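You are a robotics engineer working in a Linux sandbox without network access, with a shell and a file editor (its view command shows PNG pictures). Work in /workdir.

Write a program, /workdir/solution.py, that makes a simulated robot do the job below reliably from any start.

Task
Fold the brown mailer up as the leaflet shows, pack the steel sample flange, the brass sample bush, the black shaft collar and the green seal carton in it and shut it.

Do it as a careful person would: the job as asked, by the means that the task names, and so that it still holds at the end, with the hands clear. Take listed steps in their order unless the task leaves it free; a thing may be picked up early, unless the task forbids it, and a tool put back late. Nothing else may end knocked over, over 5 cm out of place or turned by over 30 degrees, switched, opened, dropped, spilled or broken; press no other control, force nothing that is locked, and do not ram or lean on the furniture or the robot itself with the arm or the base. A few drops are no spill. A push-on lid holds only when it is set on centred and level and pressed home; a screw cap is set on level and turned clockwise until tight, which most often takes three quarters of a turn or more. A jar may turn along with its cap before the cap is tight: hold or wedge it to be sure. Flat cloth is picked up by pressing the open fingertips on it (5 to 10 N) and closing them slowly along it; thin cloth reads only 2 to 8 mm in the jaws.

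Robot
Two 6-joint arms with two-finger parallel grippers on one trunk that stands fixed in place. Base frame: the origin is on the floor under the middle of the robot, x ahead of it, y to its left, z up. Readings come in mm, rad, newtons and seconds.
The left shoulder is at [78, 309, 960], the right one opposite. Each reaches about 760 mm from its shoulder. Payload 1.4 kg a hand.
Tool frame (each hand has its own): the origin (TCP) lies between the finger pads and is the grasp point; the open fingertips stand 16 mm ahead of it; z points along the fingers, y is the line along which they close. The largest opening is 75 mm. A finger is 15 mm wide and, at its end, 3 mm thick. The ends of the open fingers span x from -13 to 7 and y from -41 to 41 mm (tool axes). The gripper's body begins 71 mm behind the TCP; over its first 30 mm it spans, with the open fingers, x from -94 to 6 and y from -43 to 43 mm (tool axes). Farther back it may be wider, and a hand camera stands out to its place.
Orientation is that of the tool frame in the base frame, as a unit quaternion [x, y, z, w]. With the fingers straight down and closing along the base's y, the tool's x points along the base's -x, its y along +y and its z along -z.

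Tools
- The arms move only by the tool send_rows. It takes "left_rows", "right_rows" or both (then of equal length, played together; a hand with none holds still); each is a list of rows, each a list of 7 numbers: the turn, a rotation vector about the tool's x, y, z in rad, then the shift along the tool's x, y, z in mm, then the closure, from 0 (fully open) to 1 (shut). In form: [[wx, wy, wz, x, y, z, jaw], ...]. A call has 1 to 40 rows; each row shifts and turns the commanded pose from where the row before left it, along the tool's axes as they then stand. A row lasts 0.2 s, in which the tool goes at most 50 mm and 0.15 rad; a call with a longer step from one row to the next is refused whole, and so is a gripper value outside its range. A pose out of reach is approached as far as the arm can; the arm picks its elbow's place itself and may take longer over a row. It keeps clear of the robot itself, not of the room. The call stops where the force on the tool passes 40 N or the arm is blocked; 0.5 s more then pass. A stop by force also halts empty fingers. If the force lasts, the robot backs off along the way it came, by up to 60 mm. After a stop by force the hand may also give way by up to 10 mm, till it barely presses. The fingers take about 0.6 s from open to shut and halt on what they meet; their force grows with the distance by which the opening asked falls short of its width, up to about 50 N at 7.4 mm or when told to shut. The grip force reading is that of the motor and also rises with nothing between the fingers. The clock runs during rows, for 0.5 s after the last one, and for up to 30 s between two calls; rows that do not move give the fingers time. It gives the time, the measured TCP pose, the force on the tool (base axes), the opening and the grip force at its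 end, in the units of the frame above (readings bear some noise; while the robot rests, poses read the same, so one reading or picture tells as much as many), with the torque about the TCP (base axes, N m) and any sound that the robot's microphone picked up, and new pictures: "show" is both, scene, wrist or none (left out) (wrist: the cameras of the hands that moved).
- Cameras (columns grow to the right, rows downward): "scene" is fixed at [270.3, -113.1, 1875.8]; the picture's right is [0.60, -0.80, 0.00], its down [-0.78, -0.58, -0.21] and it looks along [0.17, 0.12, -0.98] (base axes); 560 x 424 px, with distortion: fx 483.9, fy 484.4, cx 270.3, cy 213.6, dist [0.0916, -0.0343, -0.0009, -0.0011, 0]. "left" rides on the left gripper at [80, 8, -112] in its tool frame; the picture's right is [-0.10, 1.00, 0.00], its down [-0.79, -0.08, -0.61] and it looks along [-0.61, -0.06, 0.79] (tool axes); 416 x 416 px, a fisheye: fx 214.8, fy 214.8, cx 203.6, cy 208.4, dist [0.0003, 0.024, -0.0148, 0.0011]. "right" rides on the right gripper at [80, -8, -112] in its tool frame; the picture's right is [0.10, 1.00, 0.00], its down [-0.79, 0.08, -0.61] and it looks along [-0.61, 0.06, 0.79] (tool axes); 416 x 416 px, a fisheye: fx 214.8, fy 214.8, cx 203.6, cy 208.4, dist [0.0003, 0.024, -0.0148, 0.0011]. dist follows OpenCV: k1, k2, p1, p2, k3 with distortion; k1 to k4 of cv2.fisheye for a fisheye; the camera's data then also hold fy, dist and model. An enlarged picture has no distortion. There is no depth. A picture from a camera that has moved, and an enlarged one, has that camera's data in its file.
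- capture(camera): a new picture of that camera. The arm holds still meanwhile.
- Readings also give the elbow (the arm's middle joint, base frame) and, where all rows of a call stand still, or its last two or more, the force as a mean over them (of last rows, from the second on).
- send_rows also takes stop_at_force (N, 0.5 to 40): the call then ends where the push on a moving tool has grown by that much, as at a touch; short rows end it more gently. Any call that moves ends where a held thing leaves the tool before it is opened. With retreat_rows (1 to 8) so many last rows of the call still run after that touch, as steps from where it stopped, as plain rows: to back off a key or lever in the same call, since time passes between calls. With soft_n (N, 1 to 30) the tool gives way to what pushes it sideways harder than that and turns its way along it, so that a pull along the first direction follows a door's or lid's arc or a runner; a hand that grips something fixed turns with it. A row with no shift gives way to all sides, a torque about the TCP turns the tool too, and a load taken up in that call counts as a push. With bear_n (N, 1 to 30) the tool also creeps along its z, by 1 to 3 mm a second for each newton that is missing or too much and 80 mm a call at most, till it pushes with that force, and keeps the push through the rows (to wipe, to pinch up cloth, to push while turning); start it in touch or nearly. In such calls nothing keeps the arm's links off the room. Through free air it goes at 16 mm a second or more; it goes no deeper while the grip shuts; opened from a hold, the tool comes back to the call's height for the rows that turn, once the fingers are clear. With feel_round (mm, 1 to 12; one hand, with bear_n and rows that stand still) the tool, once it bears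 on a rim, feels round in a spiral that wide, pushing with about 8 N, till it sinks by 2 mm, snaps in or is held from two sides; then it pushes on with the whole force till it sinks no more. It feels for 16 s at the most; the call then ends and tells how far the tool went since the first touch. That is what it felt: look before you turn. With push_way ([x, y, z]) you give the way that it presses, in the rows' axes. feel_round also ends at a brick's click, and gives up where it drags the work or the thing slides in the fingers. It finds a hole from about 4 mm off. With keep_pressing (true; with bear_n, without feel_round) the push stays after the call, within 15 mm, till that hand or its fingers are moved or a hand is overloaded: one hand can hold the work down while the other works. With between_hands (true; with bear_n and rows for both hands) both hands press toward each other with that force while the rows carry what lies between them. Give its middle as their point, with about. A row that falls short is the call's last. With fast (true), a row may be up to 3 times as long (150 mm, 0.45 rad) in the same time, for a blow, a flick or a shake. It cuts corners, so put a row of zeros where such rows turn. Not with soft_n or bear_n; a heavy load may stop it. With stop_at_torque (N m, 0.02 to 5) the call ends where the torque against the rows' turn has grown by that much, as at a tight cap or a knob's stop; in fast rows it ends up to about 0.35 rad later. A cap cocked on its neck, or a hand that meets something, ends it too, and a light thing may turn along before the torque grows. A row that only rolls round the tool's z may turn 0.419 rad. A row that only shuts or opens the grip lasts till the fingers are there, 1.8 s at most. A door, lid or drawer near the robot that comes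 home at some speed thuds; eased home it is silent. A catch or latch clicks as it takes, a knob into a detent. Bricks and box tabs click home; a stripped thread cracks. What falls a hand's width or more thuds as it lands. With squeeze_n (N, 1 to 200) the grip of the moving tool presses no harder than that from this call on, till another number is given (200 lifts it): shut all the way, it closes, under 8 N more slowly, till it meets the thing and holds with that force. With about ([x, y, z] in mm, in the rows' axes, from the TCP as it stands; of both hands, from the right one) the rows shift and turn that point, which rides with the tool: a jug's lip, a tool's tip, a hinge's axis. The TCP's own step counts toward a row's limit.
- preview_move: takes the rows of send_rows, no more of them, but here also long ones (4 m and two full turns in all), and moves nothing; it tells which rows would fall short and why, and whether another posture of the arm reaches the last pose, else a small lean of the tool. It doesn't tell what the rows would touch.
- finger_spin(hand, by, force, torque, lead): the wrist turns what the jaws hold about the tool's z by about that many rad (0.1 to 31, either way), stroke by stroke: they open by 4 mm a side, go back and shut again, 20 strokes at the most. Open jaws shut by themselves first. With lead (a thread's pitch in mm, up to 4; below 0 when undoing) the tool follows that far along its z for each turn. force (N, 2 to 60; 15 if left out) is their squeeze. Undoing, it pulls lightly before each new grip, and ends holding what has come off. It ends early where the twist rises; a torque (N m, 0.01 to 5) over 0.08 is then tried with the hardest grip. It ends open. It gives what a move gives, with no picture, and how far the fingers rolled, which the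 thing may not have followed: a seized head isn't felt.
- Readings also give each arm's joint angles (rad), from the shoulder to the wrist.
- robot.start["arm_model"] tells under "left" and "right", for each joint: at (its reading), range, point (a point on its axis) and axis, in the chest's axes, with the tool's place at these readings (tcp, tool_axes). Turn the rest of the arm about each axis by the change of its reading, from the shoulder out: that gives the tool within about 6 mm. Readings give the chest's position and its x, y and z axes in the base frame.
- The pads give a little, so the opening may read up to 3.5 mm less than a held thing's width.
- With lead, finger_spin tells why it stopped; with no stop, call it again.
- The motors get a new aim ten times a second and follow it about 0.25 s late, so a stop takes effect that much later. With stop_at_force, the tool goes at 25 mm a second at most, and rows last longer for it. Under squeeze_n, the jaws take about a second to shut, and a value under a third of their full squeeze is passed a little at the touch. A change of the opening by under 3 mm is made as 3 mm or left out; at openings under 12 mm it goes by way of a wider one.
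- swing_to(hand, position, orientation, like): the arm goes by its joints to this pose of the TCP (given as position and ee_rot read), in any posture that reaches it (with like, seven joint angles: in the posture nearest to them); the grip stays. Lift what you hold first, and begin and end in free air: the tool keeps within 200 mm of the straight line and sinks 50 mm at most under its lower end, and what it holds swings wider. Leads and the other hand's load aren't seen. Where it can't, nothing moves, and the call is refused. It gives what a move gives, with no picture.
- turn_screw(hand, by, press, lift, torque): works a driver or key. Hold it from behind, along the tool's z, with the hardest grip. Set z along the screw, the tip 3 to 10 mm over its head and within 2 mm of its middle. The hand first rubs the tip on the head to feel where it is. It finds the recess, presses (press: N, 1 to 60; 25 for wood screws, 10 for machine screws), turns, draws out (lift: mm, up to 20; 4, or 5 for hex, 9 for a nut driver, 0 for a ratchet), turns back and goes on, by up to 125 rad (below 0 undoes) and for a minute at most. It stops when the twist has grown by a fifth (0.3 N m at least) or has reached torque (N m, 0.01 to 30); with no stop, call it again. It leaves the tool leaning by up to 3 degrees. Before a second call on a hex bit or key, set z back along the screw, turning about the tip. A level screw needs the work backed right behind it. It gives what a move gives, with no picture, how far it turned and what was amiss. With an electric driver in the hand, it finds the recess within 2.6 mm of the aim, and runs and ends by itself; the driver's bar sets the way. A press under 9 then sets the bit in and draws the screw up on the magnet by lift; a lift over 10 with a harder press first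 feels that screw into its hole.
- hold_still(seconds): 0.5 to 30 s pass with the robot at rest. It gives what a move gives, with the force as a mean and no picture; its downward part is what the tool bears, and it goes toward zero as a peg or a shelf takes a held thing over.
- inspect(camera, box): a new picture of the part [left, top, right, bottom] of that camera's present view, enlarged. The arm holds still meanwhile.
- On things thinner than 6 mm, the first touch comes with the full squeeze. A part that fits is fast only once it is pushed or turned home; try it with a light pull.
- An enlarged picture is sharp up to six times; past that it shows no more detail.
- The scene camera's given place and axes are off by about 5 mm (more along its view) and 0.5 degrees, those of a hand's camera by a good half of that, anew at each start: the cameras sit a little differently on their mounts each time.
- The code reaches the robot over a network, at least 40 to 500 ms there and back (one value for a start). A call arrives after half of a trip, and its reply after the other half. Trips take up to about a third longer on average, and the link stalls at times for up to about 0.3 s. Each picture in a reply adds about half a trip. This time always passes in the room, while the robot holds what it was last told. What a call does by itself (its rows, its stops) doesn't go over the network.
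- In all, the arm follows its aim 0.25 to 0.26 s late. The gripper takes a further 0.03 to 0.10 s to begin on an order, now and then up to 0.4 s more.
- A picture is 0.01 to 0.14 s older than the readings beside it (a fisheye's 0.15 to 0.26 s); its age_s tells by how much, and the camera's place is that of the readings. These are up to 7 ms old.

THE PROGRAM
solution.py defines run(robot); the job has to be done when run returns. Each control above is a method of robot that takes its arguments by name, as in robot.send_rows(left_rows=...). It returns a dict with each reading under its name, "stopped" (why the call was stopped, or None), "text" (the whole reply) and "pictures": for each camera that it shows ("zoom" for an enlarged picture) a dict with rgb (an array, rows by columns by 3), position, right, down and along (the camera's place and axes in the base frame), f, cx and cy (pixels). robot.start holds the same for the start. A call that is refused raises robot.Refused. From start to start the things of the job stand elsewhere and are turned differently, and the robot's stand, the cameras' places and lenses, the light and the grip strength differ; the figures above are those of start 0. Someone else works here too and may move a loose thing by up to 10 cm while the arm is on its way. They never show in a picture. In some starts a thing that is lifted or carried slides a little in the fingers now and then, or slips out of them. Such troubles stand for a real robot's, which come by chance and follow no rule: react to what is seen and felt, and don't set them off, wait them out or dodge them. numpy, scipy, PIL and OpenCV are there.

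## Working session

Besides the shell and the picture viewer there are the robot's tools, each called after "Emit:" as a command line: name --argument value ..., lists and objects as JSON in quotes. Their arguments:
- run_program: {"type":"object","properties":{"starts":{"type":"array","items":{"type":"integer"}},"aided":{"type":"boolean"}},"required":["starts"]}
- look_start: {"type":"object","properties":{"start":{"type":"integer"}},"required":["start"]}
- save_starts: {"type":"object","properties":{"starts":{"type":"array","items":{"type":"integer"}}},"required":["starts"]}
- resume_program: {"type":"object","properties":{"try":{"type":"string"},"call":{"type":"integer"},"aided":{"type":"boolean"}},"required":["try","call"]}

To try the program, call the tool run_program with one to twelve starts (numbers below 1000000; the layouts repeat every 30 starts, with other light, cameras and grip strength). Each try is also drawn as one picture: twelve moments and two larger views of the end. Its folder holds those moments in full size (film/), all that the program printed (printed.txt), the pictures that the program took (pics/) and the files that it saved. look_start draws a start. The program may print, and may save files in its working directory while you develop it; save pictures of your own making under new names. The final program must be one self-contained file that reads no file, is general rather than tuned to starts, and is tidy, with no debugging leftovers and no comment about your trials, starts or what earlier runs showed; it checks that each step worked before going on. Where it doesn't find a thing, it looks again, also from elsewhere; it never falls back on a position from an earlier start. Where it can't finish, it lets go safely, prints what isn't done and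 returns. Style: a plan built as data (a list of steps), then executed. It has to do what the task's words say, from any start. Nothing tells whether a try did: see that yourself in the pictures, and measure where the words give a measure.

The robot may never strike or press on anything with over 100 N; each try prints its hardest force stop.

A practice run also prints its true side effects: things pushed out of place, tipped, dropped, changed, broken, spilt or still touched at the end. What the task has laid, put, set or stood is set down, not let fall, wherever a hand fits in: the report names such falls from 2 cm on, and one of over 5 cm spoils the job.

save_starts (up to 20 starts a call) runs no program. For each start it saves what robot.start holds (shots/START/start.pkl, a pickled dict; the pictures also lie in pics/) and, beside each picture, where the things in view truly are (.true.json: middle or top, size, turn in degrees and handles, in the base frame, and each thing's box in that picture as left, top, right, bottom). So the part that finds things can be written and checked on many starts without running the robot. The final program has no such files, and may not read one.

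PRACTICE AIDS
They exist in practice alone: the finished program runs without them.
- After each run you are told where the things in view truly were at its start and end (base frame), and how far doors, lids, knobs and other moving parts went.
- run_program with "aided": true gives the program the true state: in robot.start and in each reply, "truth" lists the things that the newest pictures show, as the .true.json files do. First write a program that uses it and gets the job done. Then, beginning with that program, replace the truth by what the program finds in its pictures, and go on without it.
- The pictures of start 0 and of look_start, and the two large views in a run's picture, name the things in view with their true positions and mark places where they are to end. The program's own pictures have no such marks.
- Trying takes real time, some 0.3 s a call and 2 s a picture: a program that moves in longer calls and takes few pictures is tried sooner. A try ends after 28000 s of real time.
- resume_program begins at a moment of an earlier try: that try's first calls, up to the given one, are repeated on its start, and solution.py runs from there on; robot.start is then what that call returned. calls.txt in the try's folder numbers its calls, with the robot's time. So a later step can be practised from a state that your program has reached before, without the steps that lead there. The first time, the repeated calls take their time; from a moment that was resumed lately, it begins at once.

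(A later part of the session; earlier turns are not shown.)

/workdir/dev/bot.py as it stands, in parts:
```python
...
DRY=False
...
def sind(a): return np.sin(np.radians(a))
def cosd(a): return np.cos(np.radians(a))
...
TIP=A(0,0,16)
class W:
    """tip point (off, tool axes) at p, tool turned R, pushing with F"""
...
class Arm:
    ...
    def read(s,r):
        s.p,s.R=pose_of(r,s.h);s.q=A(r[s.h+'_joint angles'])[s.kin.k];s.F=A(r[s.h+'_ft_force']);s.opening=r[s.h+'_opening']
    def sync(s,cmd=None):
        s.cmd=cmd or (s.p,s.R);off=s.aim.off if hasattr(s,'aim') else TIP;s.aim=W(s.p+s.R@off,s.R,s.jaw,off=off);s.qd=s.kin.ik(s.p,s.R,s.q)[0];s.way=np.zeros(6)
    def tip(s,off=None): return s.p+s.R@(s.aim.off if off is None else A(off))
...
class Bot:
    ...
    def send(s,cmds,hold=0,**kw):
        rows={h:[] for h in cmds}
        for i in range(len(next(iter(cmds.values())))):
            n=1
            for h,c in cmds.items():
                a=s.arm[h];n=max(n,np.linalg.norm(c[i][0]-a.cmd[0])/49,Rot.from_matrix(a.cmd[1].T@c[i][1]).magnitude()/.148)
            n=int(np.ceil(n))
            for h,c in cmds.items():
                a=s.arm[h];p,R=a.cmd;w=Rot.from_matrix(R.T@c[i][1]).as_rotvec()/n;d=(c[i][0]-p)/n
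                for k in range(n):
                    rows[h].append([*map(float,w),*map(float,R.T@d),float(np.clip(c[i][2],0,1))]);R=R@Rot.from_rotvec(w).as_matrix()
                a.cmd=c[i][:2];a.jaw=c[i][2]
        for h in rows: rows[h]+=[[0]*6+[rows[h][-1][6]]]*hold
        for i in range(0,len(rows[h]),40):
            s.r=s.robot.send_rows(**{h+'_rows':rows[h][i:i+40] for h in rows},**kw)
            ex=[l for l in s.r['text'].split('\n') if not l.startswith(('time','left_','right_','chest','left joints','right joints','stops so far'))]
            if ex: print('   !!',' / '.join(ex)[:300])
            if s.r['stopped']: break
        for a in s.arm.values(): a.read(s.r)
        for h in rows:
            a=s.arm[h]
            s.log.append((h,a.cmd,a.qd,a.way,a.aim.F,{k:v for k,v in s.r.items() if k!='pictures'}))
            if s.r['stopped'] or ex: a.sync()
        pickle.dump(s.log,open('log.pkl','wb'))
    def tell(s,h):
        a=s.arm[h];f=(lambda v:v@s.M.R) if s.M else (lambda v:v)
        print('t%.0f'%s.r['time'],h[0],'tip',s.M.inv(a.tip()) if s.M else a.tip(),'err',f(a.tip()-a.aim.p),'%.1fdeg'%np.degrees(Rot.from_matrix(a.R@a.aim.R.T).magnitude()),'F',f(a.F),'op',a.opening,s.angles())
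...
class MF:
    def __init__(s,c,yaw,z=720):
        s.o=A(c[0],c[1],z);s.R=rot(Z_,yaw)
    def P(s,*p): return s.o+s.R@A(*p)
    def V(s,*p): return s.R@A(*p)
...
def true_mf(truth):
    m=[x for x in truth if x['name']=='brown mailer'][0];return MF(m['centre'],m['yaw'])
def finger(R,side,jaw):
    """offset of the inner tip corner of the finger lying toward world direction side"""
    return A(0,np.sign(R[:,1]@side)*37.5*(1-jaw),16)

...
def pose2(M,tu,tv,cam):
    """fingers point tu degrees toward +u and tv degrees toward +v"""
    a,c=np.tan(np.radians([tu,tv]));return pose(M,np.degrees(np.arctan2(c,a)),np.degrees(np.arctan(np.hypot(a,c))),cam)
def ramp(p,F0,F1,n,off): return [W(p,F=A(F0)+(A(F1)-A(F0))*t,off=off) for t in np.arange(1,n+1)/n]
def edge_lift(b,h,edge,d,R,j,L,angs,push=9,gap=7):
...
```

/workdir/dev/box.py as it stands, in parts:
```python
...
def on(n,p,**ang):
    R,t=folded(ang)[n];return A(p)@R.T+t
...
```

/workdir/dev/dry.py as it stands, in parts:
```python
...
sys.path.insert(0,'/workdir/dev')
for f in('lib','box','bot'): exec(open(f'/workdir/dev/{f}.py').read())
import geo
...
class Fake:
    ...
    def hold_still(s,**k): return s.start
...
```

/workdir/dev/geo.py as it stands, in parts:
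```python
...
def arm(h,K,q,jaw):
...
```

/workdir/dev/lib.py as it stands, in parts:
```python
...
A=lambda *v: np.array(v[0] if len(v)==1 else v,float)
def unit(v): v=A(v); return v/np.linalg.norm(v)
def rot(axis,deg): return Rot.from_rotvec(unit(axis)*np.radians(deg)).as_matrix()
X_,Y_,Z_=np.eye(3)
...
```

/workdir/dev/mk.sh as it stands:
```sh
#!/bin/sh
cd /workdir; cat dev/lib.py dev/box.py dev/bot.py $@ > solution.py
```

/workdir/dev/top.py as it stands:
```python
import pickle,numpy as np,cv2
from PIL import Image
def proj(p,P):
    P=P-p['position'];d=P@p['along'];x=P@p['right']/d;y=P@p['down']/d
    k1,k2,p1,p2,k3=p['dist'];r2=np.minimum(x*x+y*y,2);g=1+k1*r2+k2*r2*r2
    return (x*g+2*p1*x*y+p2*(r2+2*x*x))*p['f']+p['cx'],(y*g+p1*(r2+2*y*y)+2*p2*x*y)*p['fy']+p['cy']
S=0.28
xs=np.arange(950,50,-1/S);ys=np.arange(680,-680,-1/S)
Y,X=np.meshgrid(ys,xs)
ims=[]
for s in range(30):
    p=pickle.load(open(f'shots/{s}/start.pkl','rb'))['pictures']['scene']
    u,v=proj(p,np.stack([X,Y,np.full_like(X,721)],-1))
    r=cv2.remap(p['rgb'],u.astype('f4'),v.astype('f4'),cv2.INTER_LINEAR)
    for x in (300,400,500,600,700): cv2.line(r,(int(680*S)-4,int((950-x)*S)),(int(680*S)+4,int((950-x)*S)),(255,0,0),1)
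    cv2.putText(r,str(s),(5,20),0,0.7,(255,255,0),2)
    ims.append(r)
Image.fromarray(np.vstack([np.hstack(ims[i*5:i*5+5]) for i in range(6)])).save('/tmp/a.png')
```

Emit:
run_program --starts '[14]' --aided true

```text
start 14: the program ran to its end; ended at 24 s after 12 calls; force stops 0; side effects: sample box is still touched; picture: runs/017_start14/film.png
truly, at the start (base frame, mm): brown mailer middle [414.0, -15.0, 721.0], turned -84.0 degrees; steel sample flange middle [363.0, 288.0, 729.0], turned -167.0 degrees; brown mailer inside top [418.0, -15.0, 723.0], turned -84.0 degrees; brass sample bush middle [500.0, 265.0, 730.0], turned 93.0 degrees; black shaft collar middle [505.0, -233.0, 729.0], turned 64.0 degrees; green seal carton middle [566.0, -346.0, 729.0], turned -19.0 degrees; brown mailer left front ear middle [324.0, 89.0, 721.0], turned to -0.0 degrees (shut 90.0, open 0.0); brown mailer left outer wall middle [402.0, 107.0, 721.0], turned to -0.0 degrees (shut 90.0, open 0.0); brown mailer left wall top middle [398.0, 139.0, 721.0], turned to -0.0 degrees (shut 90.0, open 0.0); brown mailer left inner wall middle [395.0, 170.0, 721.0], turned to -0.0 degrees (shut 90.0, open 0.0); brown mailer front wall middle [334.0, -23.0, 721.0], turned to 0.0 degrees (shut 90.0, open 0.0); brown mailer left back ear middle [481.0, 105.0, 721.0], turned to 0.0 degrees (shut 90.0, open 0.0); brown mailer back wall middle [494.0, -7.0, 721.0], turned to -0.0 degrees (shut 90.0, open 0.0); brown mailer right front ear middle [347.0, -135.0, 721.0], turned to -0.0 degrees (shut 90.0, open 0.0); brown mailer left lid wing middle [563.0, 104.0, 721.0], turned to 0.0 degrees (shut 90.0, open 0.0); brown mailer right outer wall middle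 [427.0, -137.0, 721.0], turned to -0.0 degrees (shut 90.0, open 0.0)
truly, at the end (base frame, mm): brown mailer middle [421.0, -15.0, 721.0], turned -83.0 degrees; steel sample flange middle [363.0, 288.0, 729.0], turned -167.0 degrees; brown mailer inside top [425.0, -14.0, 723.0], turned -83.0 degrees; brass sample bush middle [500.0, 265.0, 730.0], turned 93.0 degrees; black shaft collar middle [508.0, -235.0, 729.0], turned 62.0 degrees; green seal carton middle [566.0, -346.0, 729.0], turned -19.0 degrees; brown mailer back wall middle [501.0, -4.0, 722.0], turned to 0.2 degrees (shut 90.0, open 0.0); brown mailer front wall middle [342.0, -25.0, 722.0], turned to 0.1 degrees (shut 90.0, open 0.0); brown mailer lid middle [579.0, 6.0, 722.0], turned to -0.2 degrees (shut 90.0, open 0.0); brown mailer left back ear middle [485.0, 107.0, 722.0], turned to 0.0 degrees (shut 90.0, open 0.0); brown mailer right back ear middle [514.0, -116.0, 722.0], turned to 0.3 degrees (shut 90.0, open 0.0); brown mailer right front ear middle [357.0, -136.0, 722.0], turned to 0.0 degrees (shut 90.0, open 0.0); brown mailer left lid wing middle [566.0, 108.0, 722.0], turned to 0.0 degrees (shut 90.0, open 0.0); brown mailer left outer wall middle [405.0, 107.0, 722.0], turned to 0.6 degrees (shut 90.0, open 0.0); brown mailer right lid wing middle [593.0, -96.0, 722.0], turned to 0.0 degrees (shut 90.0, open 0.0); brown mailer right outer wall middle [437.0, -136.0, 722.0], turned to 0.7 degrees (shut 90.0, open 0.0)
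truly, parts that move: brown mailer left front ear turns from 90 (shut) to 0 (open) degrees: -0 at the start, -0 to -0 on the way, 0 at the end; brown mailer left outer wall turns from 90 (shut) to 0 (open) degrees: -0 at the start, -0 to 0.6 on the way, 0.6 at the end; brown mailer left wall top turns from 90 (shut) to 0 (open) degrees: -0 at the start, -0 to -0 on the way, -0 at the end; brown mailer left inner wall turns from 90 (shut) to 0 (open) degrees: -0 at the start, -0 to -0 on the way, -0 at the end; brown mailer front wall turns from 90 (shut) to 0 (open) degrees: 0 at the start, 0 to 0.1 on the way, 0.1 at the end; brown mailer left back ear turns from 90 (shut) to 0 (open) degrees: 0 at the start, 0 to 0 on the way, 0 at the end; brown mailer back wall turns from 90 (shut) to 0 (open) degrees: -0 at the start, -0 to 0.2 on the way, 0.2 at the end; brown mailer right front ear turns from 90 (shut) to 0 (open) degrees: -0 at the start, -0 to -0 on the way, 0 at the end
t6 l tip [-3.8 71.9  2.3] err [-3.8 -3.1 -1.7] 1.5deg F [-1.1 -1.1 16.6] op 74.8  @414,-15,-84
t12 r tip [  24.8 -120.5    0.6] err [-0.2 -4.5  0.6] 0.5deg F [ 0.7 -0.8  6. ] op 74.8  @414,-15,-84
t15 r tip [  23.6 -101.8    1.1] err [-1.1 11.7  0.4] 2.6deg F [ 0.3 -8.8  2.6] op 75.0  @415,-15,-84
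t16 r tip [ 23.1 -94.8   2.5] err [-0.6  7.   1.4] 1.3deg F [ 0.5 -8.9  0.6] op 75.0  @421,-15,-83
   !! right hand out of reach, approached as far as the arm can: row 1 (row 1: the arm would meet the other arm; short by 17.0 mm and 0.035 rad)
t17 r tip [ 23.2 -94.7   2.4] err [0. 0. 0.] 0.0deg F [ 0.3 -8.6  0.4] op 75.0  @421,-15,-83
   !! right hand out of reach, approached as far as the arm can: row 1 (row 1: the arm would meet the other arm; short by 23.0 mm and 0.052 rad)
t18 r tip [ 23.3 -94.6   2.4] err [0. 0. 0.] 0.0deg F [ 1.6 -9.   0.9] op 75.0  @421,-15,-83
   !! right hand out of reach, approached as far as the arm can: row 1 (row 1: the arm would meet the other arm; short by 18.0 mm and 0.035 rad)
t19 r tip [ 23.3 -94.6   2.4] err [0. 0. 0.] 0.0deg F [ 0.5 -8.3 -0.2] op 75.0  @421,-15,-83
   !! right hand out of reach, approached as far as the arm can: row 1 (row 1: the arm would meet the other arm; short by 18.0 mm and 0.035 rad)
t20 r tip [ 23.3 -94.5   2.4] err [0. 0. 0.] 0.0deg F [ 1.1 -9.2 -0.9] op 75.0  @421,-15,-83
t24 r tip [ 13.2 -73.   73.6] err [-11.8  52.   13.6] 13.3deg F [-1.3  2.4 -0.3] op 0.0  @421,-15,-83
```

```bash
cd /workdir
python3 dev/top.py
```

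```text
(no output)
```

View /tmp/a.png

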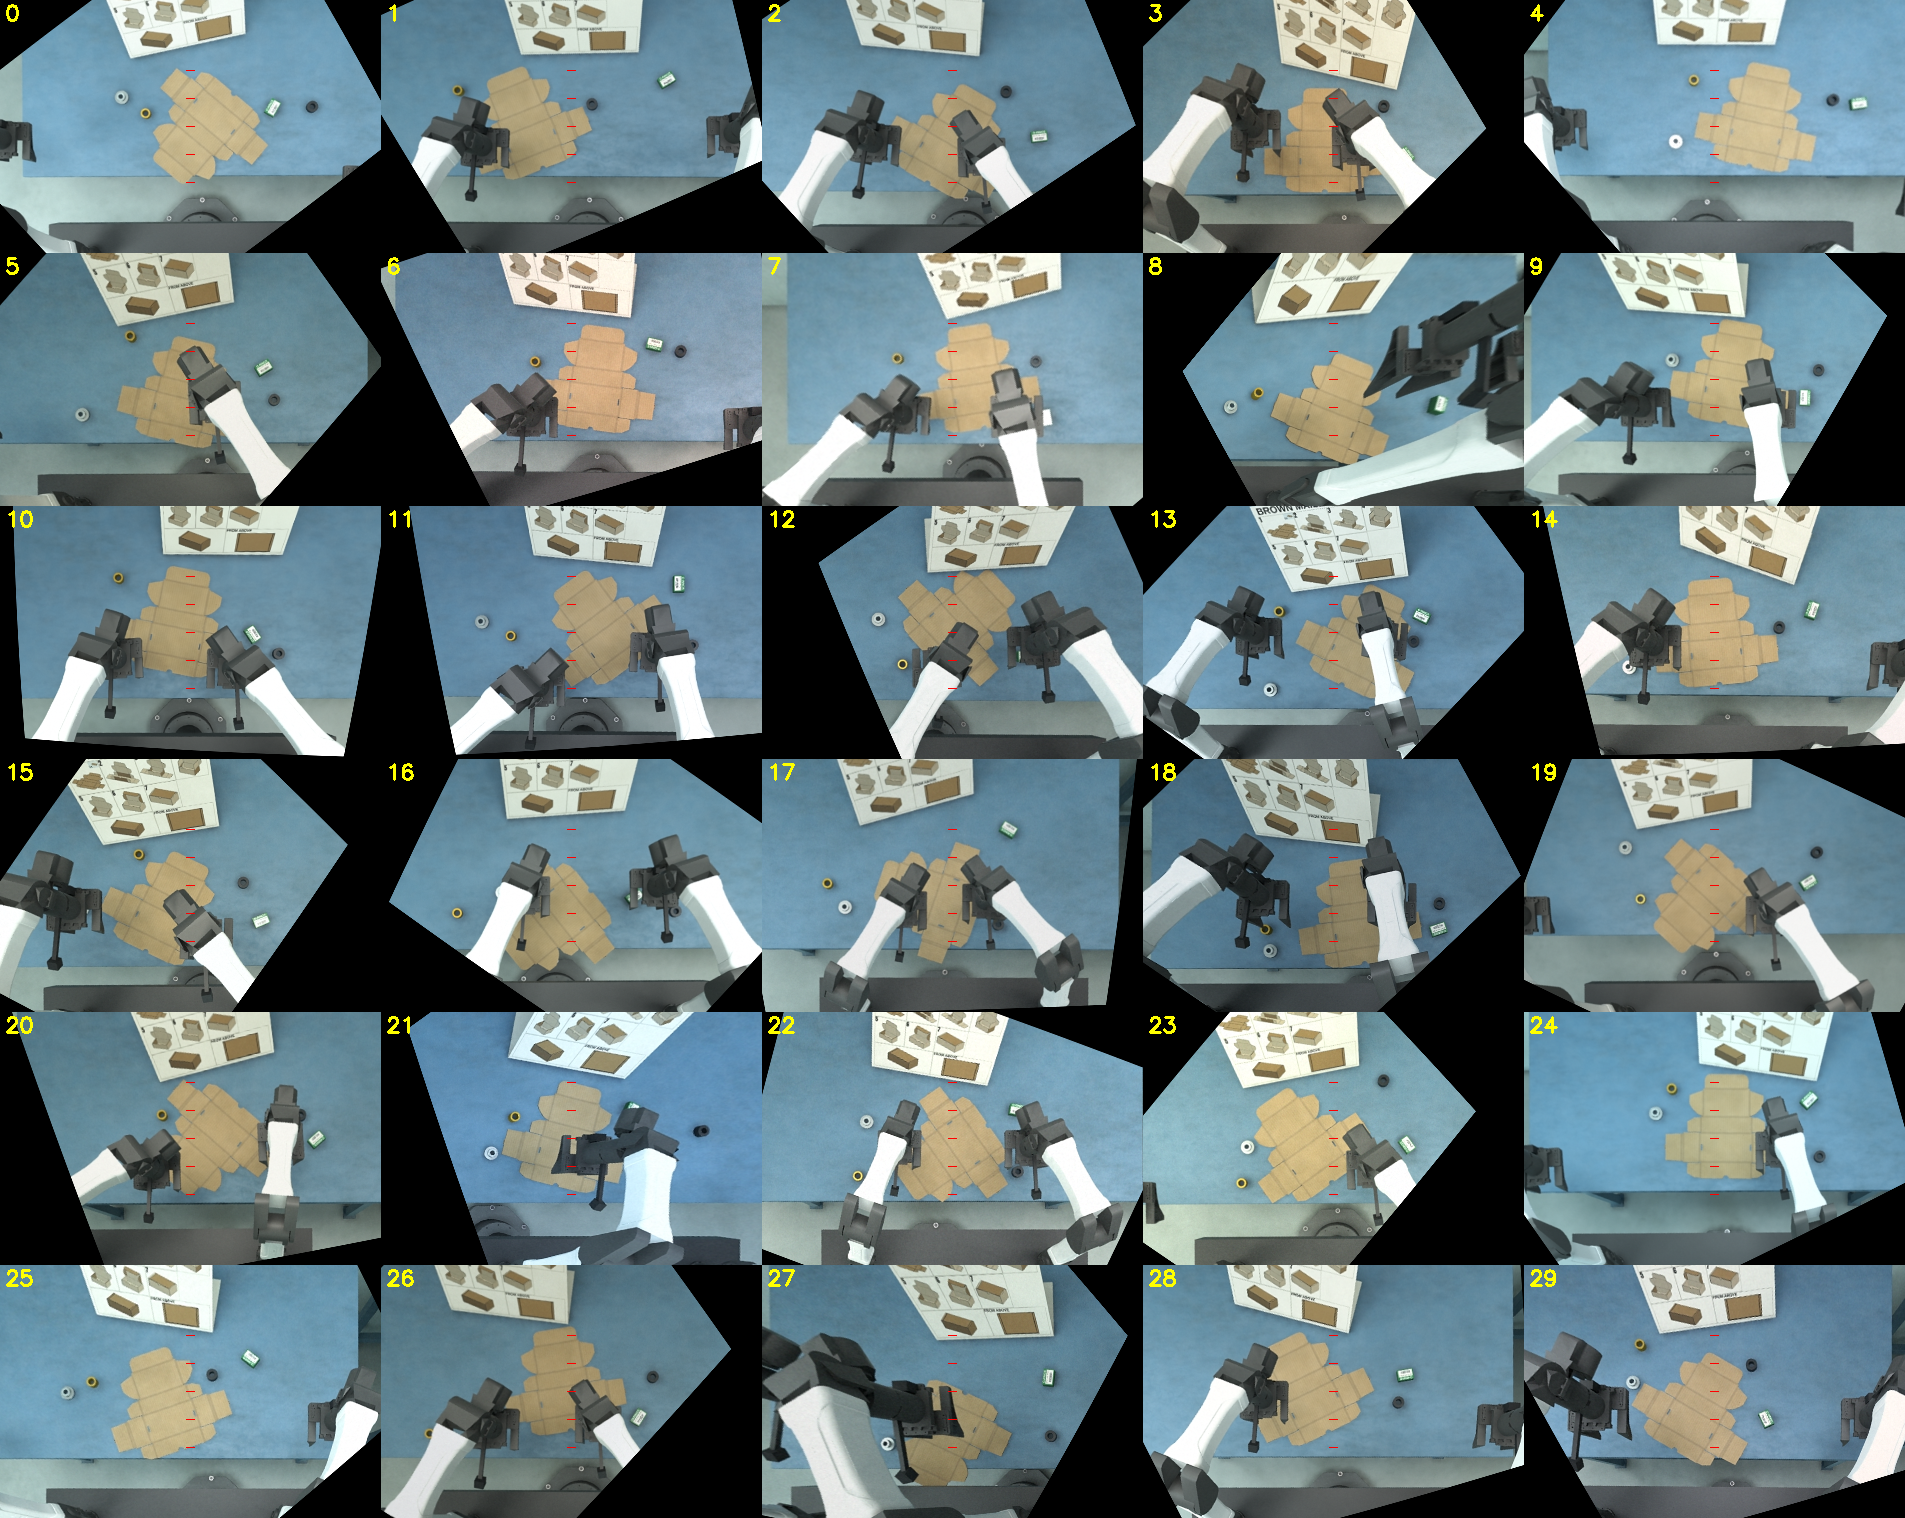

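```bash
cd /workdir
python3 - <<'E'
s=open('/workdir/dev/bot.py').read()
i=s.index("def ramp(")
s=s[:i]
s=s.replace("s.o=A(c[0],c[1],z);","s.yaw=yaw;s.o=A(c[0],c[1],z);")
s=s.replace("            if s.r['stopped'] or ex: a.sync()","            if s.r['stopped']: a.sync()\n        if ex and not s.r['stopped']: raise RuntimeError('row fell short')")
open('/workdir/dev/bot.py','w').write(s)
E
cat > dev/ops.py <<'E'
WORLD=MF((0,0),0)
def ramp(p,F0,F1,n,off=TIP): return [W(p,F=A(F0)+(A(F1)-A(F0))*t,off=off) for t in np.arange(1,n+1)/n]
def locate(b,expect):
    b.M=expect if DRY else true_mf(b.r.get('truth') or b.robot.capture(camera='scene')['truth']);return b.M
def drag(b,goal,yaw,N=10):
    M=b.M;C=A(0,45,0);c0=M.P(*C);c1=MF(goal,yaw).P(*C);y0=M.yaw
    n=int(np.ceil(abs(yaw-y0)/50))
    for k in range(n):
        M=b.M;a0=M.yaw;a1=a0+(yaw-a0)/(n-k);p0=M.P(*C);p1=p0+(c1-p0)/(n-k)
        go={h:[] for h in b.arm};up={};pre={}
        for h,sg in(('left',1),('right',-1)):
            R=pose2(WORLD,12,-sg*20,180)
            P=[p0+(p1-p0)*t+rot(Z_,(a1-a0)*(t-.5))@A(0,sg*100,3) for t in np.linspace(0,1,7)]
            pre[h]=[W(P[0]+Z_*70,R,1),W(P[0]+Z_*12)]
            go[h]=[W(P[0],step=6),W(P[0],F=-Z_*N)]+[W(q,F=unit(q-p)*N*.5*min(1,np.linalg.norm(q-p)/3)-Z_*N,step=10) for p,q in zip(P,P[1:])]+[W(P[-1],F=-Z_*N)]
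        b.go(**pre);b.go(**go,quiet=False,hold=1)
        b.go(**{h:[W(a.tip(),F=-Z_*2),W(a.tip()+Z_*50)] for h,a in b.arm.items()})
        M=locate(b,MF(p1-rot(Z_,a1)@C,a1));print('   want',(p1-rot(Z_,a1)@C)[:2],a1,'got',M.o[:2],M.yaw)
def press(b,h,p,R,N=14):
    b.go(**{h:[W(p+Z_*80,R,1),W(p+Z_*14)]})
    b.go(**{h:[W(p+Z_*3),W(p+Z_*3,F=-Z_*N)]},step=8,quiet=False)
def other(h): return 'left' if h=='right' else 'right'
def edge_lift(b,h,edge,d,R,L,angs,push=7,gap=7):
    a=b.arm[h];off=finger(R,-d,0);p=edge-d*gap;o=b.arm[other(h)].aim
    brace=lambda k:W(o.p,F=A(0,0,o.F[2])-d*k*.4)
    g=lambda w,k=0,**kw:b.go(**{h:w,other(h):brace(k)},**kw)
    b.go(**{h:[W(p+Z_*60,R,0,off=off),W(p+Z_*14,off=off)]})
    b.go(**{h:[W(p,off=off),W(p,F=-Z_*2,off=off)]},step=8)
    p=a.tip()+d*(gap+3)
    g(ramp(p,d*3-Z_*3,d*push-Z_*3,4,off),push,quiet=False,hold=2,step=3)
    p=a.tip()
    for th in angs:
        t=-Z_*sind(th)+d*cosd(th);n=Z_*cosd(th)+d*sind(th);k=push*(1 if th<20 else .6)
        g(W(p+d*L*(1-cosd(th))+Z_*L*sind(th),F=t*k+n*1,off=off),k,step=4,quiet=False)
    p=a.tip()
    g([W(p,off=off),W(p-d*15,off=off),W(p-d*15+Z_*25,off=off)],step=10,quiet=False)
E
cat > dev/t7.py <<'E'
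def run(robot):
    b=Bot(robot);M=b.M=true_mf(robot.start['truth'])
    drag(b,(400,-40),0);M=b.M
    U=25
    press(b,'left',M.P(U,42,0),pose2(M,10,-38,180))
    edge_lift(b,'right',M.P(U,-109,0),M.V(0,1,0),pose2(M,10,10,180),58,(10,25,40,55))
    if b.ang.get('F',0)<15 and not DRY: return
    b.go(right=[W(M.P(U,-125,50),pose2(M,10,35,180),1),W(M.P(U,-120,10))],step=15,quiet=False)
    for th in (70,90,100,110,120,135):
        b.go(right=[W(M.P(U,*on('F',(0,-51.5-45,-3),F=a)[1:])) for a in range(30,th+1,5)][::-2][::-1],step=12,hold=2,quiet=False)
        b.go(right=W(M.P(U,-100,25)),step=15,quiet=False)
    b.r=robot.hold_still(seconds=5);b.tell('right')
E
sed -i "s/for f in('lib','box','bot')/for f in('lib','box','bot','ops')/" dev/dry.py; sed -i 's#dev/bot.py#dev/bot.py dev/ops.py#' dev/mk.sh
python3 dev/dry.py dev/t7.py; sh dev/mk.sh dev/t7.py
```

```text
  l+r guard 197 hands 99 table 25 minx 175 joint 0.13    <<<<
  l+r guard 202 hands 99 table 13 minx 235 joint 1.05  
  l+r guard 192 hands 99 table 13 minx 266 joint 1.05  
   want [399.3 -36.1] -42.0 got [399.3 -36.1] -42.0
  l+r guard 191 hands 99 table 25 minx 272 joint 1.01  
  l+r guard 200 hands 99 table 13 minx 206 joint 0.90  
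  l+r guard 191 hands 99 table 13 minx 237 joint 0.90  
   want [400. -40.] 0.0 got [400. -40.] 0.0
  l guard 132 hands 73 table 21 minx 264 joint 1.02  
  l guard 142 hands 83 table 10 minx 289 joint 1.02 B:7 
  r guard 160 hands 82 table 26 minx 307 joint 0.98  
  r guard 157 hands 79 table 12 minx 304 joint 1.14  
  l+r guard 122 hands 69 table 10 minx 289 joint 1.02 B:7 
  l+r guard 123 hands 69 table 10 minx 291 joint 1.02 B:7 
  l+r guard 127 hands 70 table 10 minx 290 joint 1.02 B:7 
  l+r guard 132 hands 60 table 10 minx 290 joint 1.02 B:7 
  l+r guard 125 hands 49 table 10 minx 290 joint 0.99 B:7 
  l+r guard 131 hands 49 table 10 minx 289 joint 0.93 B:7 
  r guard 184 hands 87 table 18 minx 310 joint 0.95  
  r guard 212 hands 99 table 21 minx 314 joint 0.96  
  r guard 223 hands 99 table 33 minx 311 joint 0.96  
  r guard 197 hands 99 table 28 minx 318 joint 0.97  
  r guard 210 hands 99 table 33 minx 308 joint 0.96  
  r guard 188 hands 95 table 28 minx 318 joint 0.97  
  r guard 204 hands 99 table 33 minx 308 joint 0.96  
  r guard 180 hands 88 table 28 minx 318 joint 0.97  
  r guard 195 hands 97 table 33 minx 308 joint 0.96  
  r guard 172 hands 80 table 28 minx 318 joint 0.97  
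  r guard 190 hands 90 table 33 minx 308 joint 0.96  
  r guard 161 hands 68 table 31 minx 318 joint 0.97  
  r guard 180 hands 79 table 33 minx 308 joint 0.96  
```

```bash
cd /workdir; sed -i "s/'F'/'fw'/g; s/'B'/'bw'/g; s/'L'/'lid'/g; s/'T'/'flap'/g" dev/box.py dev/t7.py; sed -i "s/,F=a)/,fw=a)/" dev/t7.py; python3 dev/dry.py dev/t7.py | tail -1; sh dev/mk.sh dev/t7.py
```

```text
  r guard 180 hands 79 table 33 minx 308 joint 0.96  
```

Emit:
run_program --starts '[14]' --aided true

```text
start 14: the program ran to its end; ended at 38 s after 16 calls; force stops 0; side effects: sample box is still touched; picture: runs/018_start14/film.png
truly, at the start (base frame, mm): brown mailer middle [414.0, -15.0, 721.0], turned -84.0 degrees; steel sample flange middle [363.0, 288.0, 729.0], turned -167.0 degrees; brown mailer inside top [418.0, -15.0, 723.0], turned -84.0 degrees; brass sample bush middle [500.0, 265.0, 730.0], turned 93.0 degrees; black shaft collar middle [505.0, -233.0, 729.0], turned 64.0 degrees; green seal carton middle [566.0, -346.0, 729.0], turned -19.0 degrees; brown mailer left front ear middle [324.0, 89.0, 721.0], turned to -0.0 degrees (shut 90.0, open 0.0); brown mailer left outer wall middle [402.0, 107.0, 721.0], turned to -0.0 degrees (shut 90.0, open 0.0); brown mailer left wall top middle [398.0, 139.0, 721.0], turned to -0.0 degrees (shut 90.0, open 0.0); brown mailer left inner wall middle [395.0, 170.0, 721.0], turned to -0.0 degrees (shut 90.0, open 0.0); brown mailer front wall middle [334.0, -23.0, 721.0], turned to 0.0 degrees (shut 90.0, open 0.0); brown mailer left back ear middle [481.0, 105.0, 721.0], turned to 0.0 degrees (shut 90.0, open 0.0); brown mailer back wall middle [494.0, -7.0, 721.0], turned to -0.0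 degrees (shut 90.0, open 0.0); brown mailer right front ear middle [347.0, -135.0, 721.0], turned to -0.0 degrees (shut 90.0, open 0.0); brown mailer left lid wing middle [563.0, 104.0, 721.0], turned to 0.0 degrees (shut 90.0, open 0.0); brown mailer right outer wall middle [427.0, -137.0, 721.0], turned to -0.0 degrees (shut 90.0, open 0.0)
truly, at the end (base frame, mm): brown mailer middle [397.0, -31.0, 721.0], turned -13.0 degrees; steel sample flange middle [363.0, 288.0, 729.0], turned -167.0 degrees; brown mailer inside top [398.0, -28.0, 723.0], turned -13.0 degrees; brass sample bush middle [500.0, 265.0, 730.0], turned 93.0 degrees; black shaft collar middle [516.0, -240.0, 729.0], turned 53.0 degrees; green seal carton middle [566.0, -346.0, 729.0], turned -19.0 degrees; brown mailer back wall middle [416.0, 47.0, 721.0], turned to 0.0 degrees (shut 90.0, open 0.0); brown mailer right back ear middle [525.0, 19.0, 722.0], turned to 0.6 degrees (shut 90.0, open 0.0); brown mailer front wall middle [379.0, -109.0, 722.0], turned to 0.3 degrees (shut 90.0, open 0.0); brown mailer right outer wall middle [516.0, -60.0, 722.0], turned to 0.3 degrees (shut 90.0, open 0.0); brown mailer lid middle [434.0, 124.0, 722.0], turned to 0.2 degrees (shut 90.0, open 0.0); brown mailer right lid wing middle [535.0, 100.0, 722.0], turned to 0.4 degrees (shut 90.0, open 0.0); brown mailer right front ear middle [488.0, -135.0, 722.0], turned to 0.3 degrees (shut 90.0, open 0.0); brown mailer right wall top middle [548.0, -68.0, 722.0], turned to 0.0 degrees (shut 90.0, open 0.0); brown mailer left back ear middle [306.0, 72.0, 722.0], turned to 0.4 degrees (shut 90.0, open 0.0); brown mailer left outer wall middle [278.0, -3.0, 722.0], turned to 0.2 degrees (shut 90.0, open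 0.0)
truly, parts that move: brown mailer left front ear turns from 90 (shut) to 0 (open) degrees: -0 at the start, -0 to 0.4 on the way, 0.4 at the end; brown mailer left outer wall turns from 90 (shut) to 0 (open) degrees: -0 at the start, -0 to 0.3 on the way, 0.2 at the end; brown mailer left wall top turns from 90 (shut) to 0 (open) degrees: -0 at the start, -0 to -0 on the way, -0 at the end; brown mailer left inner wall turns from 90 (shut) to 0 (open) degrees: -0 at the start, -0 to -0 on the way, -0 at the end; brown mailer front wall turns from 90 (shut) to 0 (open) degrees: 0 at the start, 0 to 5.3 on the way, 0.3 at the end; brown mailer left back ear turns from 90 (shut) to 0 (open) degrees: 0 at the start, 0 to 0.4 on the way, 0.4 at the end; brown mailer back wall turns from 90 (shut) to 0 (open) degrees: -0 at the start, -0 to 0.6 on the way, 0 at the end; brown mailer right front ear turns from 90 (shut) to 0 (open) degrees: -0 at the start, -0 to 0.3 on the way, 0.3 at the end
t9 l tip [-108.2  -11.2    1.8] err [-1.  -1.9 -1.2] 0.6deg F [-0.2  1.6  8.9] op 0.0  @396,-34,-49
t9 r tip [86.3 53.8  0.5] err [ 0.4 11.3 -2.5] 2.2deg F [ 1.1 -0.5  7.3] op 0.0  @396,-34,-49
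   want [399.3 -36.1] -42.0 got [396. -34.] -49.0
t18 l tip [-125.5   63.6    1.6] err [-2.8  6.6 -1.4] 2.2deg F [-1.2  1.8  8.6] op 0.0  @397,-31,-13
t18 r tip [74.5  3.7  0.7] err [ 5.4  3.5 -2.3] 1.4deg F [-1.3  1.8  9.1] op 0.0  @397,-31,-13
   want [400. -40.] 0.0 got [397. -31.] -13.0
t24 l tip [27.4 41.8  2.3] err [ 2.4 -0.2 -0.7] 1.0deg F [-3.4  2.6 16.1] op 0.0  @397,-31,-13
t30 l tip [27.2 41.4  2.9] err [ 2.2 -0.6 -0.1] 0.7deg F [-0.5  3.4 15.3] op 0.0  @397,-31,-13
t30 r tip [  23.1 -107.     0.3] err [-0.4 -0.2  0.5] 0.4deg F [-1.1 -8.5  4.2] op 75.0  @397,-31,-13
t31 l tip [27.1 41.4  3. ] err [ 2.1 -0.6  0. ] 0.7deg F [-1.4  3.6 16.5] op 0.0 fw=5 @397,-31,-13 tilt1
t31 r tip [  23.6 -106.5    8.1] err [ 0.6 -0.3 -2.2] 0.3deg F [ 1.  -6.4 -2.9] op 75.0 fw=5 @397,-31,-13 tilt1
t33 l tip [27.2 41.8  2.8] err [ 2.2 -0.2 -0.2] 0.7deg F [ 0.   2.5 15.9] op 0.0  @397,-31,-13
t33 r tip [ 27.4 -82.7  30.4] err [ 4.3 18.9  5.6] 3.4deg F [0.5 1.9 0.1] op 74.8  @397,-31,-13
t34 l tip [27.2 41.7  2.9] err [ 2.2 -0.3 -0.1] 0.7deg F [-0.7  2.6 16. ] op 0.0  @397,-31,-13
t34 r tip [ 29.2 -71.3  40.2] err [ 6.1 22.1  2.7] 4.6deg F [ 0.8 -0.6 -1.5] op 74.8  @397,-31,-13
t36 l tip [27.2 41.7  2.9] err [ 2.2 -0.3 -0.1] 0.7deg F [-0.7  2.6 14.8] op 0.0  @397,-31,-13
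t36 r tip [ 25.8 -62.3  50.6] err [ 2.7 20.   2.8] 4.0deg F [ 1.3  0.4 -0.5] op 74.8  @397,-31,-13
t38 l tip [27.5 42.2  2.6] err [ 2.5  0.2 -0.4] 0.7deg F [ 0.1  1.6 15.6] op 0.0  @397,-31,-13
t38 r tip [ 26.2 -76.9  77.4] err [0.4 0.4 1.8] 0.2deg F [-0.2 -0.8 -0.9] op 74.8  @397,-31,-13
```

```bash
cd /workdir
python3 - <<'E'
s=open('/workdir/dev/ops.py').read()
i=s.index("def edge_lift(")
s=s[:i]+'''def edge_lift(b,h,edge,d,R,L,top,bend,push=14,gap=7):
    a=b.arm[h];off=finger(R,-d,0);p=edge-d*gap;o=b.arm[other(h)].aim
    brace=lambda k:W(o.p,F=A(0,0,o.F[2])-d*k*.5)
    g=lambda w,k=0,**kw:b.go(**{h:w,other(h):brace(k)},**kw)
    b.go(**{h:[W(p+Z_*60,R,0,off=off),W(p+Z_*14,off=off)]})
    b.go(**{h:[W(p,off=off),W(p,F=-Z_*2,off=off)]},step=8)
    p=a.tip()+d*(gap+3)
    g(ramp(p,d*3-Z_*3,d*push-Z_*3,4,off),push,quiet=False,hold=1,step=3)
    p=a.tip();arc=[]
    for th in np.linspace(0,top,6)[1:]:
        t=-Z_*sind(th)+d*cosd(th);n=Z_*cosd(th)+d*sind(th)
        arc.append(W(p+d*L*(1-cosd(th))+Z_*L*sind(th),F=t*push+n*bend*min(1,th/15),off=off))
    g(arc,push,step=8,quiet=False)
    p=a.tip()
    g([W(p,off=off),W(p-d*15,off=off),W(p-d*15+Z_*25,off=off)],step=10,quiet=False)
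'''
s=s.replace("F=unit(q-p)*N*.5*min","F=unit(q-p)*N*.65*min")
open('/workdir/dev/ops.py','w').write(s)
E
cat > dev/t7.py <<'E'
def run(robot):
    b=Bot(robot);M=b.M=true_mf(robot.start['truth'])
    drag(b,(400,-40),0);M=b.M
    U=25
    press(b,'left',M.P(U,15,0),pose2(M,10,-38,180),16)
    edge_lift(b,'right',M.P(U,-109,0),M.V(0,1,0),pose2(M,5,10,180),58,32,4)
    if b.ang.get('fw',0)<5 and not DRY: return
    b.go(right=[W(M.P(U,-125,50),pose2(M,10,50,180),1),W(M.P(U,-122,6)),W(M.P(U,-102,4))],step=12,quiet=False)
    def arc(a0,a1): return [W(M.P(U,*on('fw',(0,-51.5-47,-3),fw=a)[1:]),pose2(M,10,50-a*.2,180),F=M.V(0,sind(a),cosd(a))*5*np.clip((a-a0)/12,0,1)) for a in np.linspace(a0,a1,int((a1-a0)/8)+2)]
    a0=12
    for th in (50,75,90,100,110,120,135):
        b.go(right=arc(a0,th),step=12,hold=1,quiet=False)
        b.go(right=W(M.P(U,*on('fw',(0,-51.5-47,-3),fw=th-35)[1:])),step=15,quiet=False);a0=th-20
    b.r=robot.hold_still(seconds=5);b.tell('right')
E
python3 dev/dry.py dev/t7.py | tail -22; sh dev/mk.sh dev/t7.py
```

```text
  l guard 105 hands 47 table 21 minx 260 joint 1.01  
  l guard 114 hands 61 table 10 minx 283 joint 1.05 base:7 
  r guard 141 hands 56 table 27 minx 320 joint 0.85  
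  r guard 138 hands 52 table 13 minx 318 joint 1.01  
  l+r guard 67 hands 43 table 10 minx 284 joint 1.02 base:7 
  l+r guard 74 hands 39 table 10 minx 287 joint 0.92 base:7 
  l+r guard 87 hands 39 table 10 minx 283 joint 0.86 base:7 
  r guard 172 hands 67 table 8 minx 314 joint 0.67  
  r guard 203 hands 99 table 12 minx 315 joint 0.73  
  r guard 213 hands 99 table 16 minx 314 joint 0.87  
  r guard 178 hands 89 table 21 minx 315 joint 0.80  
  r guard 193 hands 95 table 36 minx 311 joint 0.97  
  r guard 161 hands 79 table 40 minx 317 joint 0.90  
  r guard 178 hands 88 table 46 minx 311 joint 1.03  
  r guard 147 hands 72 table 49 minx 311 joint 0.96  
  r guard 170 hands 82 table 51 minx 308 joint 1.08  
  r guard 135 hands 64 table 53 minx 310 joint 1.01  
  r guard 160 hands 75 table 55 minx 310 joint 1.12  
  r guard 123 hands 54 table 54 minx 309 joint 1.05  
  r guard 149 hands 66 table 56 minx 309 joint 1.16  
  r guard 107 hands 39 table 48 minx 309 joint 1.10  
  r guard 133 hands 52 table 53 minx 308 joint 1.17  
```

Emit:
run_program --starts '[14]' --aided true

```text
start 14: the program ran to its end; ended at 68 s after 29 calls; force stops 0; side effects: sample box is still touched; picture: runs/019_start14/film.png
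truly, at the start (base frame, mm): brown mailer middle [414.0, -15.0, 721.0], turned -84.0 degrees; steel sample flange middle [363.0, 288.0, 729.0], turned -167.0 degrees; brown mailer inside top [418.0, -15.0, 723.0], turned -84.0 degrees; brass sample bush middle [500.0, 265.0, 730.0], turned 93.0 degrees; black shaft collar middle [505.0, -233.0, 729.0], turned 64.0 degrees; green seal carton middle [566.0, -346.0, 729.0], turned -19.0 degrees; brown mailer left front ear middle [324.0, 89.0, 721.0], turned to -0.0 degrees (shut 90.0, open 0.0); brown mailer left outer wall middle [402.0, 107.0, 721.0], turned to -0.0 degrees (shut 90.0, open 0.0); brown mailer left wall top middle [398.0, 139.0, 721.0], turned to -0.0 degrees (shut 90.0, open 0.0); brown mailer left inner wall middle [395.0, 170.0, 721.0], turned to -0.0 degrees (shut 90.0, open 0.0); brown mailer front wall middle [334.0, -23.0, 721.0], turned to 0.0 degrees (shut 90.0, open 0.0); brown mailer left back ear middle [481.0, 105.0, 721.0], turned to 0.0 degrees (shut 90.0, open 0.0); brown mailer back wall middle [494.0, -7.0, 721.0], turned to -0.0 degrees (shut 90.0, open 0.0); brown mailer right front ear middle [347.0, -135.0, 721.0], turned to -0.0 degrees (shut 90.0, open 0.0); brown mailer left lid wing middle [563.0, 104.0, 721.0], turned to 0.0 degrees (shut 90.0, open 0.0); brown mailer right outer wall middle [427.0, -137.0, 721.0], turned to -0.0 degrees (shut 90.0, open 0.0)
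truly, at the end (base frame, mm): brown mailer middle [388.0, -36.0, 721.0], turned -10.0 degrees; steel sample flange middle [363.0, 288.0, 729.0], turned -167.0 degrees; brown mailer inside top [388.0, -32.0, 723.0], turned -10.0 degrees; brass sample bush middle [500.0, 265.0, 730.0], turned 93.0 degrees; black shaft collar middle [513.0, -239.0, 729.0], turned 55.0 degrees; green seal carton middle [566.0, -346.0, 729.0], turned -19.0 degrees; brown mailer back wall middle [401.0, 43.0, 721.0], turned to 0.0 degrees (shut 90.0, open 0.0); brown mailer front wall middle [374.0, -115.0, 724.0], turned to 4.8 degrees (shut 90.0, open 0.0); brown mailer right outer wall middle [508.0, -57.0, 722.0], turned to 0.0 degrees (shut 90.0, open 0.0); brown mailer right back ear middle [512.0, 23.0, 722.0], turned to 0.4 degrees (shut 90.0, open 0.0); brown mailer right front ear middle [485.0, -133.0, 724.0], turned to 0.2 degrees (shut 90.0, open 0.0); brown mailer right wall top middle [540.0, -63.0, 722.0], turned to 0.1 degrees (shut 90.0, open 0.0); brown mailer lid middle [415.0, 121.0, 722.0], turned to -0.0 degrees (shut 90.0, open 0.0); brown mailer left front ear middle [263.0, -95.0, 724.0], turned to 0.4 degrees (shut 90.0, open 0.0); brown mailer left outer wall middle [267.0, -15.0, 721.0], turned to 0.0 degrees (shut 90.0, open 0.0); brown mailer left back ear middle [290.0, 61.0, 722.0], turned to 0.4 degrees (shut 90.0, open 0.0)
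truly, parts that move: brown mailer left front ear turns from 90 (shut) to 0 (open) degrees: -0 at the start, -0 to 0.4 on the way, 0.4 at the end; brown mailer left outer wall turns from 90 (shut) to 0 (open) degrees: -0 at the start, -0 to 0.1 on the way, 0 at the end; brown mailer left wall top turns from 90 (shut) to 0 (open) degrees: -0 at the start, -0 to -0 on the way, -0 at the end; brown mailer left inner wall turns from 90 (shut) to 0 (open) degrees: -0 at the start, -0 to -0 on the way, -0 at the end; brown mailer front wall turns from 90 (shut) to 0 (open) degrees: 0 at the start, 0 to 21.7 on the way, 4.8 at the end; brown mailer left back ear turns from 90 (shut) to 0 (open) degrees: 0 at the start, 0 to 0.4 on the way, 0.4 at the end; brown mailer back wall turns from 90 (shut) to 0 (open) degrees: -0 at the start, -0 to -0 on the way, 0 at the end; brown mailer right front ear turns from 90 (shut) to 0 (open) degrees: -0 at the start, -0 to 0.2 on the way, 0.2 at the end
[-1.9  0.9 11.3] op 0.0  @387,-36,-10
t18 r tip [86.4 17.6  0.8] err [13.2 14.9 -2.2] 4.3deg F [-0.5  3.2  6.3] op 0.0  @387,-36,-10
   want [400. -40.] 0.0 got [387. -36.] -10.0
t24 l tip [25.1 15.9  1.6] err [ 0.1  0.9 -1.4] 1.0deg F [-0.6  2.1 17.6] op 0.0  @387,-36,-10
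t30 l tip [24.  13.9  2.2] err [-1.  -1.1 -0.8] 0.8deg F [-1.9  8.  17.5] op 0.0  @388,-36,-10
t30 r tip [  25.2 -103.9    0.3] err [1.5 2.9 0.8] 1.1deg F [ -0.6 -14.3   2.5] op 75.0  @388,-36,-10
t32 l tip [24.  14.   2.2] err [-1.  -1.  -0.8] 0.7deg F [-0.3  8.3 17.3] op 0.0 fw=22 @388,-36,-10
t32 r tip [ 25.4 -99.7  22.3] err [ 0.2 -4.6 -8.7] 1.4deg F [ -1.5 -16.   -0.9] op 75.0 fw=22 @388,-36,-10
t34 l tip [24.9 15.8  1.5] err [-0.1  0.8 -1.5] 0.7deg F [-0.1  1.  18.2] op 0.0 fw=6 @388,-36,-10
t34 r tip [  26.7 -114.9   46.1] err [ 1.3 -0.2 -1.2] 0.1deg F [ 1.1  1.7 -1.5] op 74.8 fw=6 @388,-36,-10
t38 r tip [  27.6 -106.6    3.7] err [ 2.6 -4.6 -0.3] 0.7deg F [-1.8 -4.5  1.5] op 0.0 fw=4 @388,-36,-10
t40 r tip [ 30.9 -64.3  56.8] err [ 5.9 20.8 22.2] 6.2deg F [ 0.4 -0.4 -1.3] op 0.0 fw=5 @388,-36,-10
t41 r tip [ 22.9 -94.2  11.2] err [-2.1  3.9  1.8] 1.3deg F [0.2 0.2 1. ] op 0.0 fw=5 @388,-36,-10
t44 r tip [ 31.  -44.9  63.8] err [ 6.  23.1 18.1] 6.2deg F [ 1.7 -0.1 -1.7] op 0.0 fw=5 @388,-36,-10
t45 r tip [ 23.8 -88.8  27.8] err [-1.2  1.6 -0.5] 1.1deg F [0.9 0.5 1.5] op 0.0 fw=5 @388,-36,-10
t47 r tip [ 29.3 -34.   65.3] err [ 4.3 22.  16.8] 5.7deg F [-1.  -1.2  0. ] op 0.0 fw=5 @388,-36,-10
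t48 r tip [ 25.4 -78.4  39.3] err [0.4 3.8 1.8] 1.3deg F [0.2 0.6 0.6] op 0.0 fw=5 @388,-36,-10
t51 r tip [ 26.4 -25.7  60.1] err [ 1.4 22.1 11.5] 5.3deg F [-1.4 -0.7  0.6] op 0.0 fw=5 @388,-36,-10
t52 r tip [ 25.9 -72.8  42.6] err [0.9 2.7 0.4] 1.5deg F [ 2.6  1.4 -2. ] op 0.0 fw=5 @388,-36,-10
t54 r tip [ 25.2 -21.1  54.9] err [ 0.2 18.5  7.7] 4.1deg F [-1.1 -1.7 -0.7] op 0.0 fw=5 @388,-36,-10
t55 r tip [ 25.7 -63.9  48.5] err [0.7 4.1 2.8] 1.4deg F [ 0.3  0.8 -0.5] op 0.0 fw=5 @388,-36,-10
t58 r tip [ 24.7 -15.7  48.7] err [-0.3 16.2  4.2] 3.3deg F [-1.8 -1.6  0.7] op 0.0 fw=5 @388,-36,-10
t59 r tip [ 22.  -59.8  48.7] err [-3.   0.3  0.8] 0.9deg F [ 0.2  1.5 -0.6] op 0.0 fw=5 @388,-36,-10
t61 r tip [ 21.9 -12.3  36.1] err [-3.1  9.2 -1.9] 2.1deg F [-1.5 -1.2  0.4] op 0.0 fw=5 @388,-36,-10
t62 r tip [ 23.1 -49.   47.5] err [-1.9 -1.2 -1.1] 0.5deg F [ 2.1  2.4 -1.3] op 0.0 fw=5 @388,-36,-10
t68 r tip [ 23.1 -49.   47.5] err [-1.9 -1.2 -1.1] 0.5deg F [ 2.1  2.4 -1.3] op 0.0 fw=5 @388,-36,-10
```

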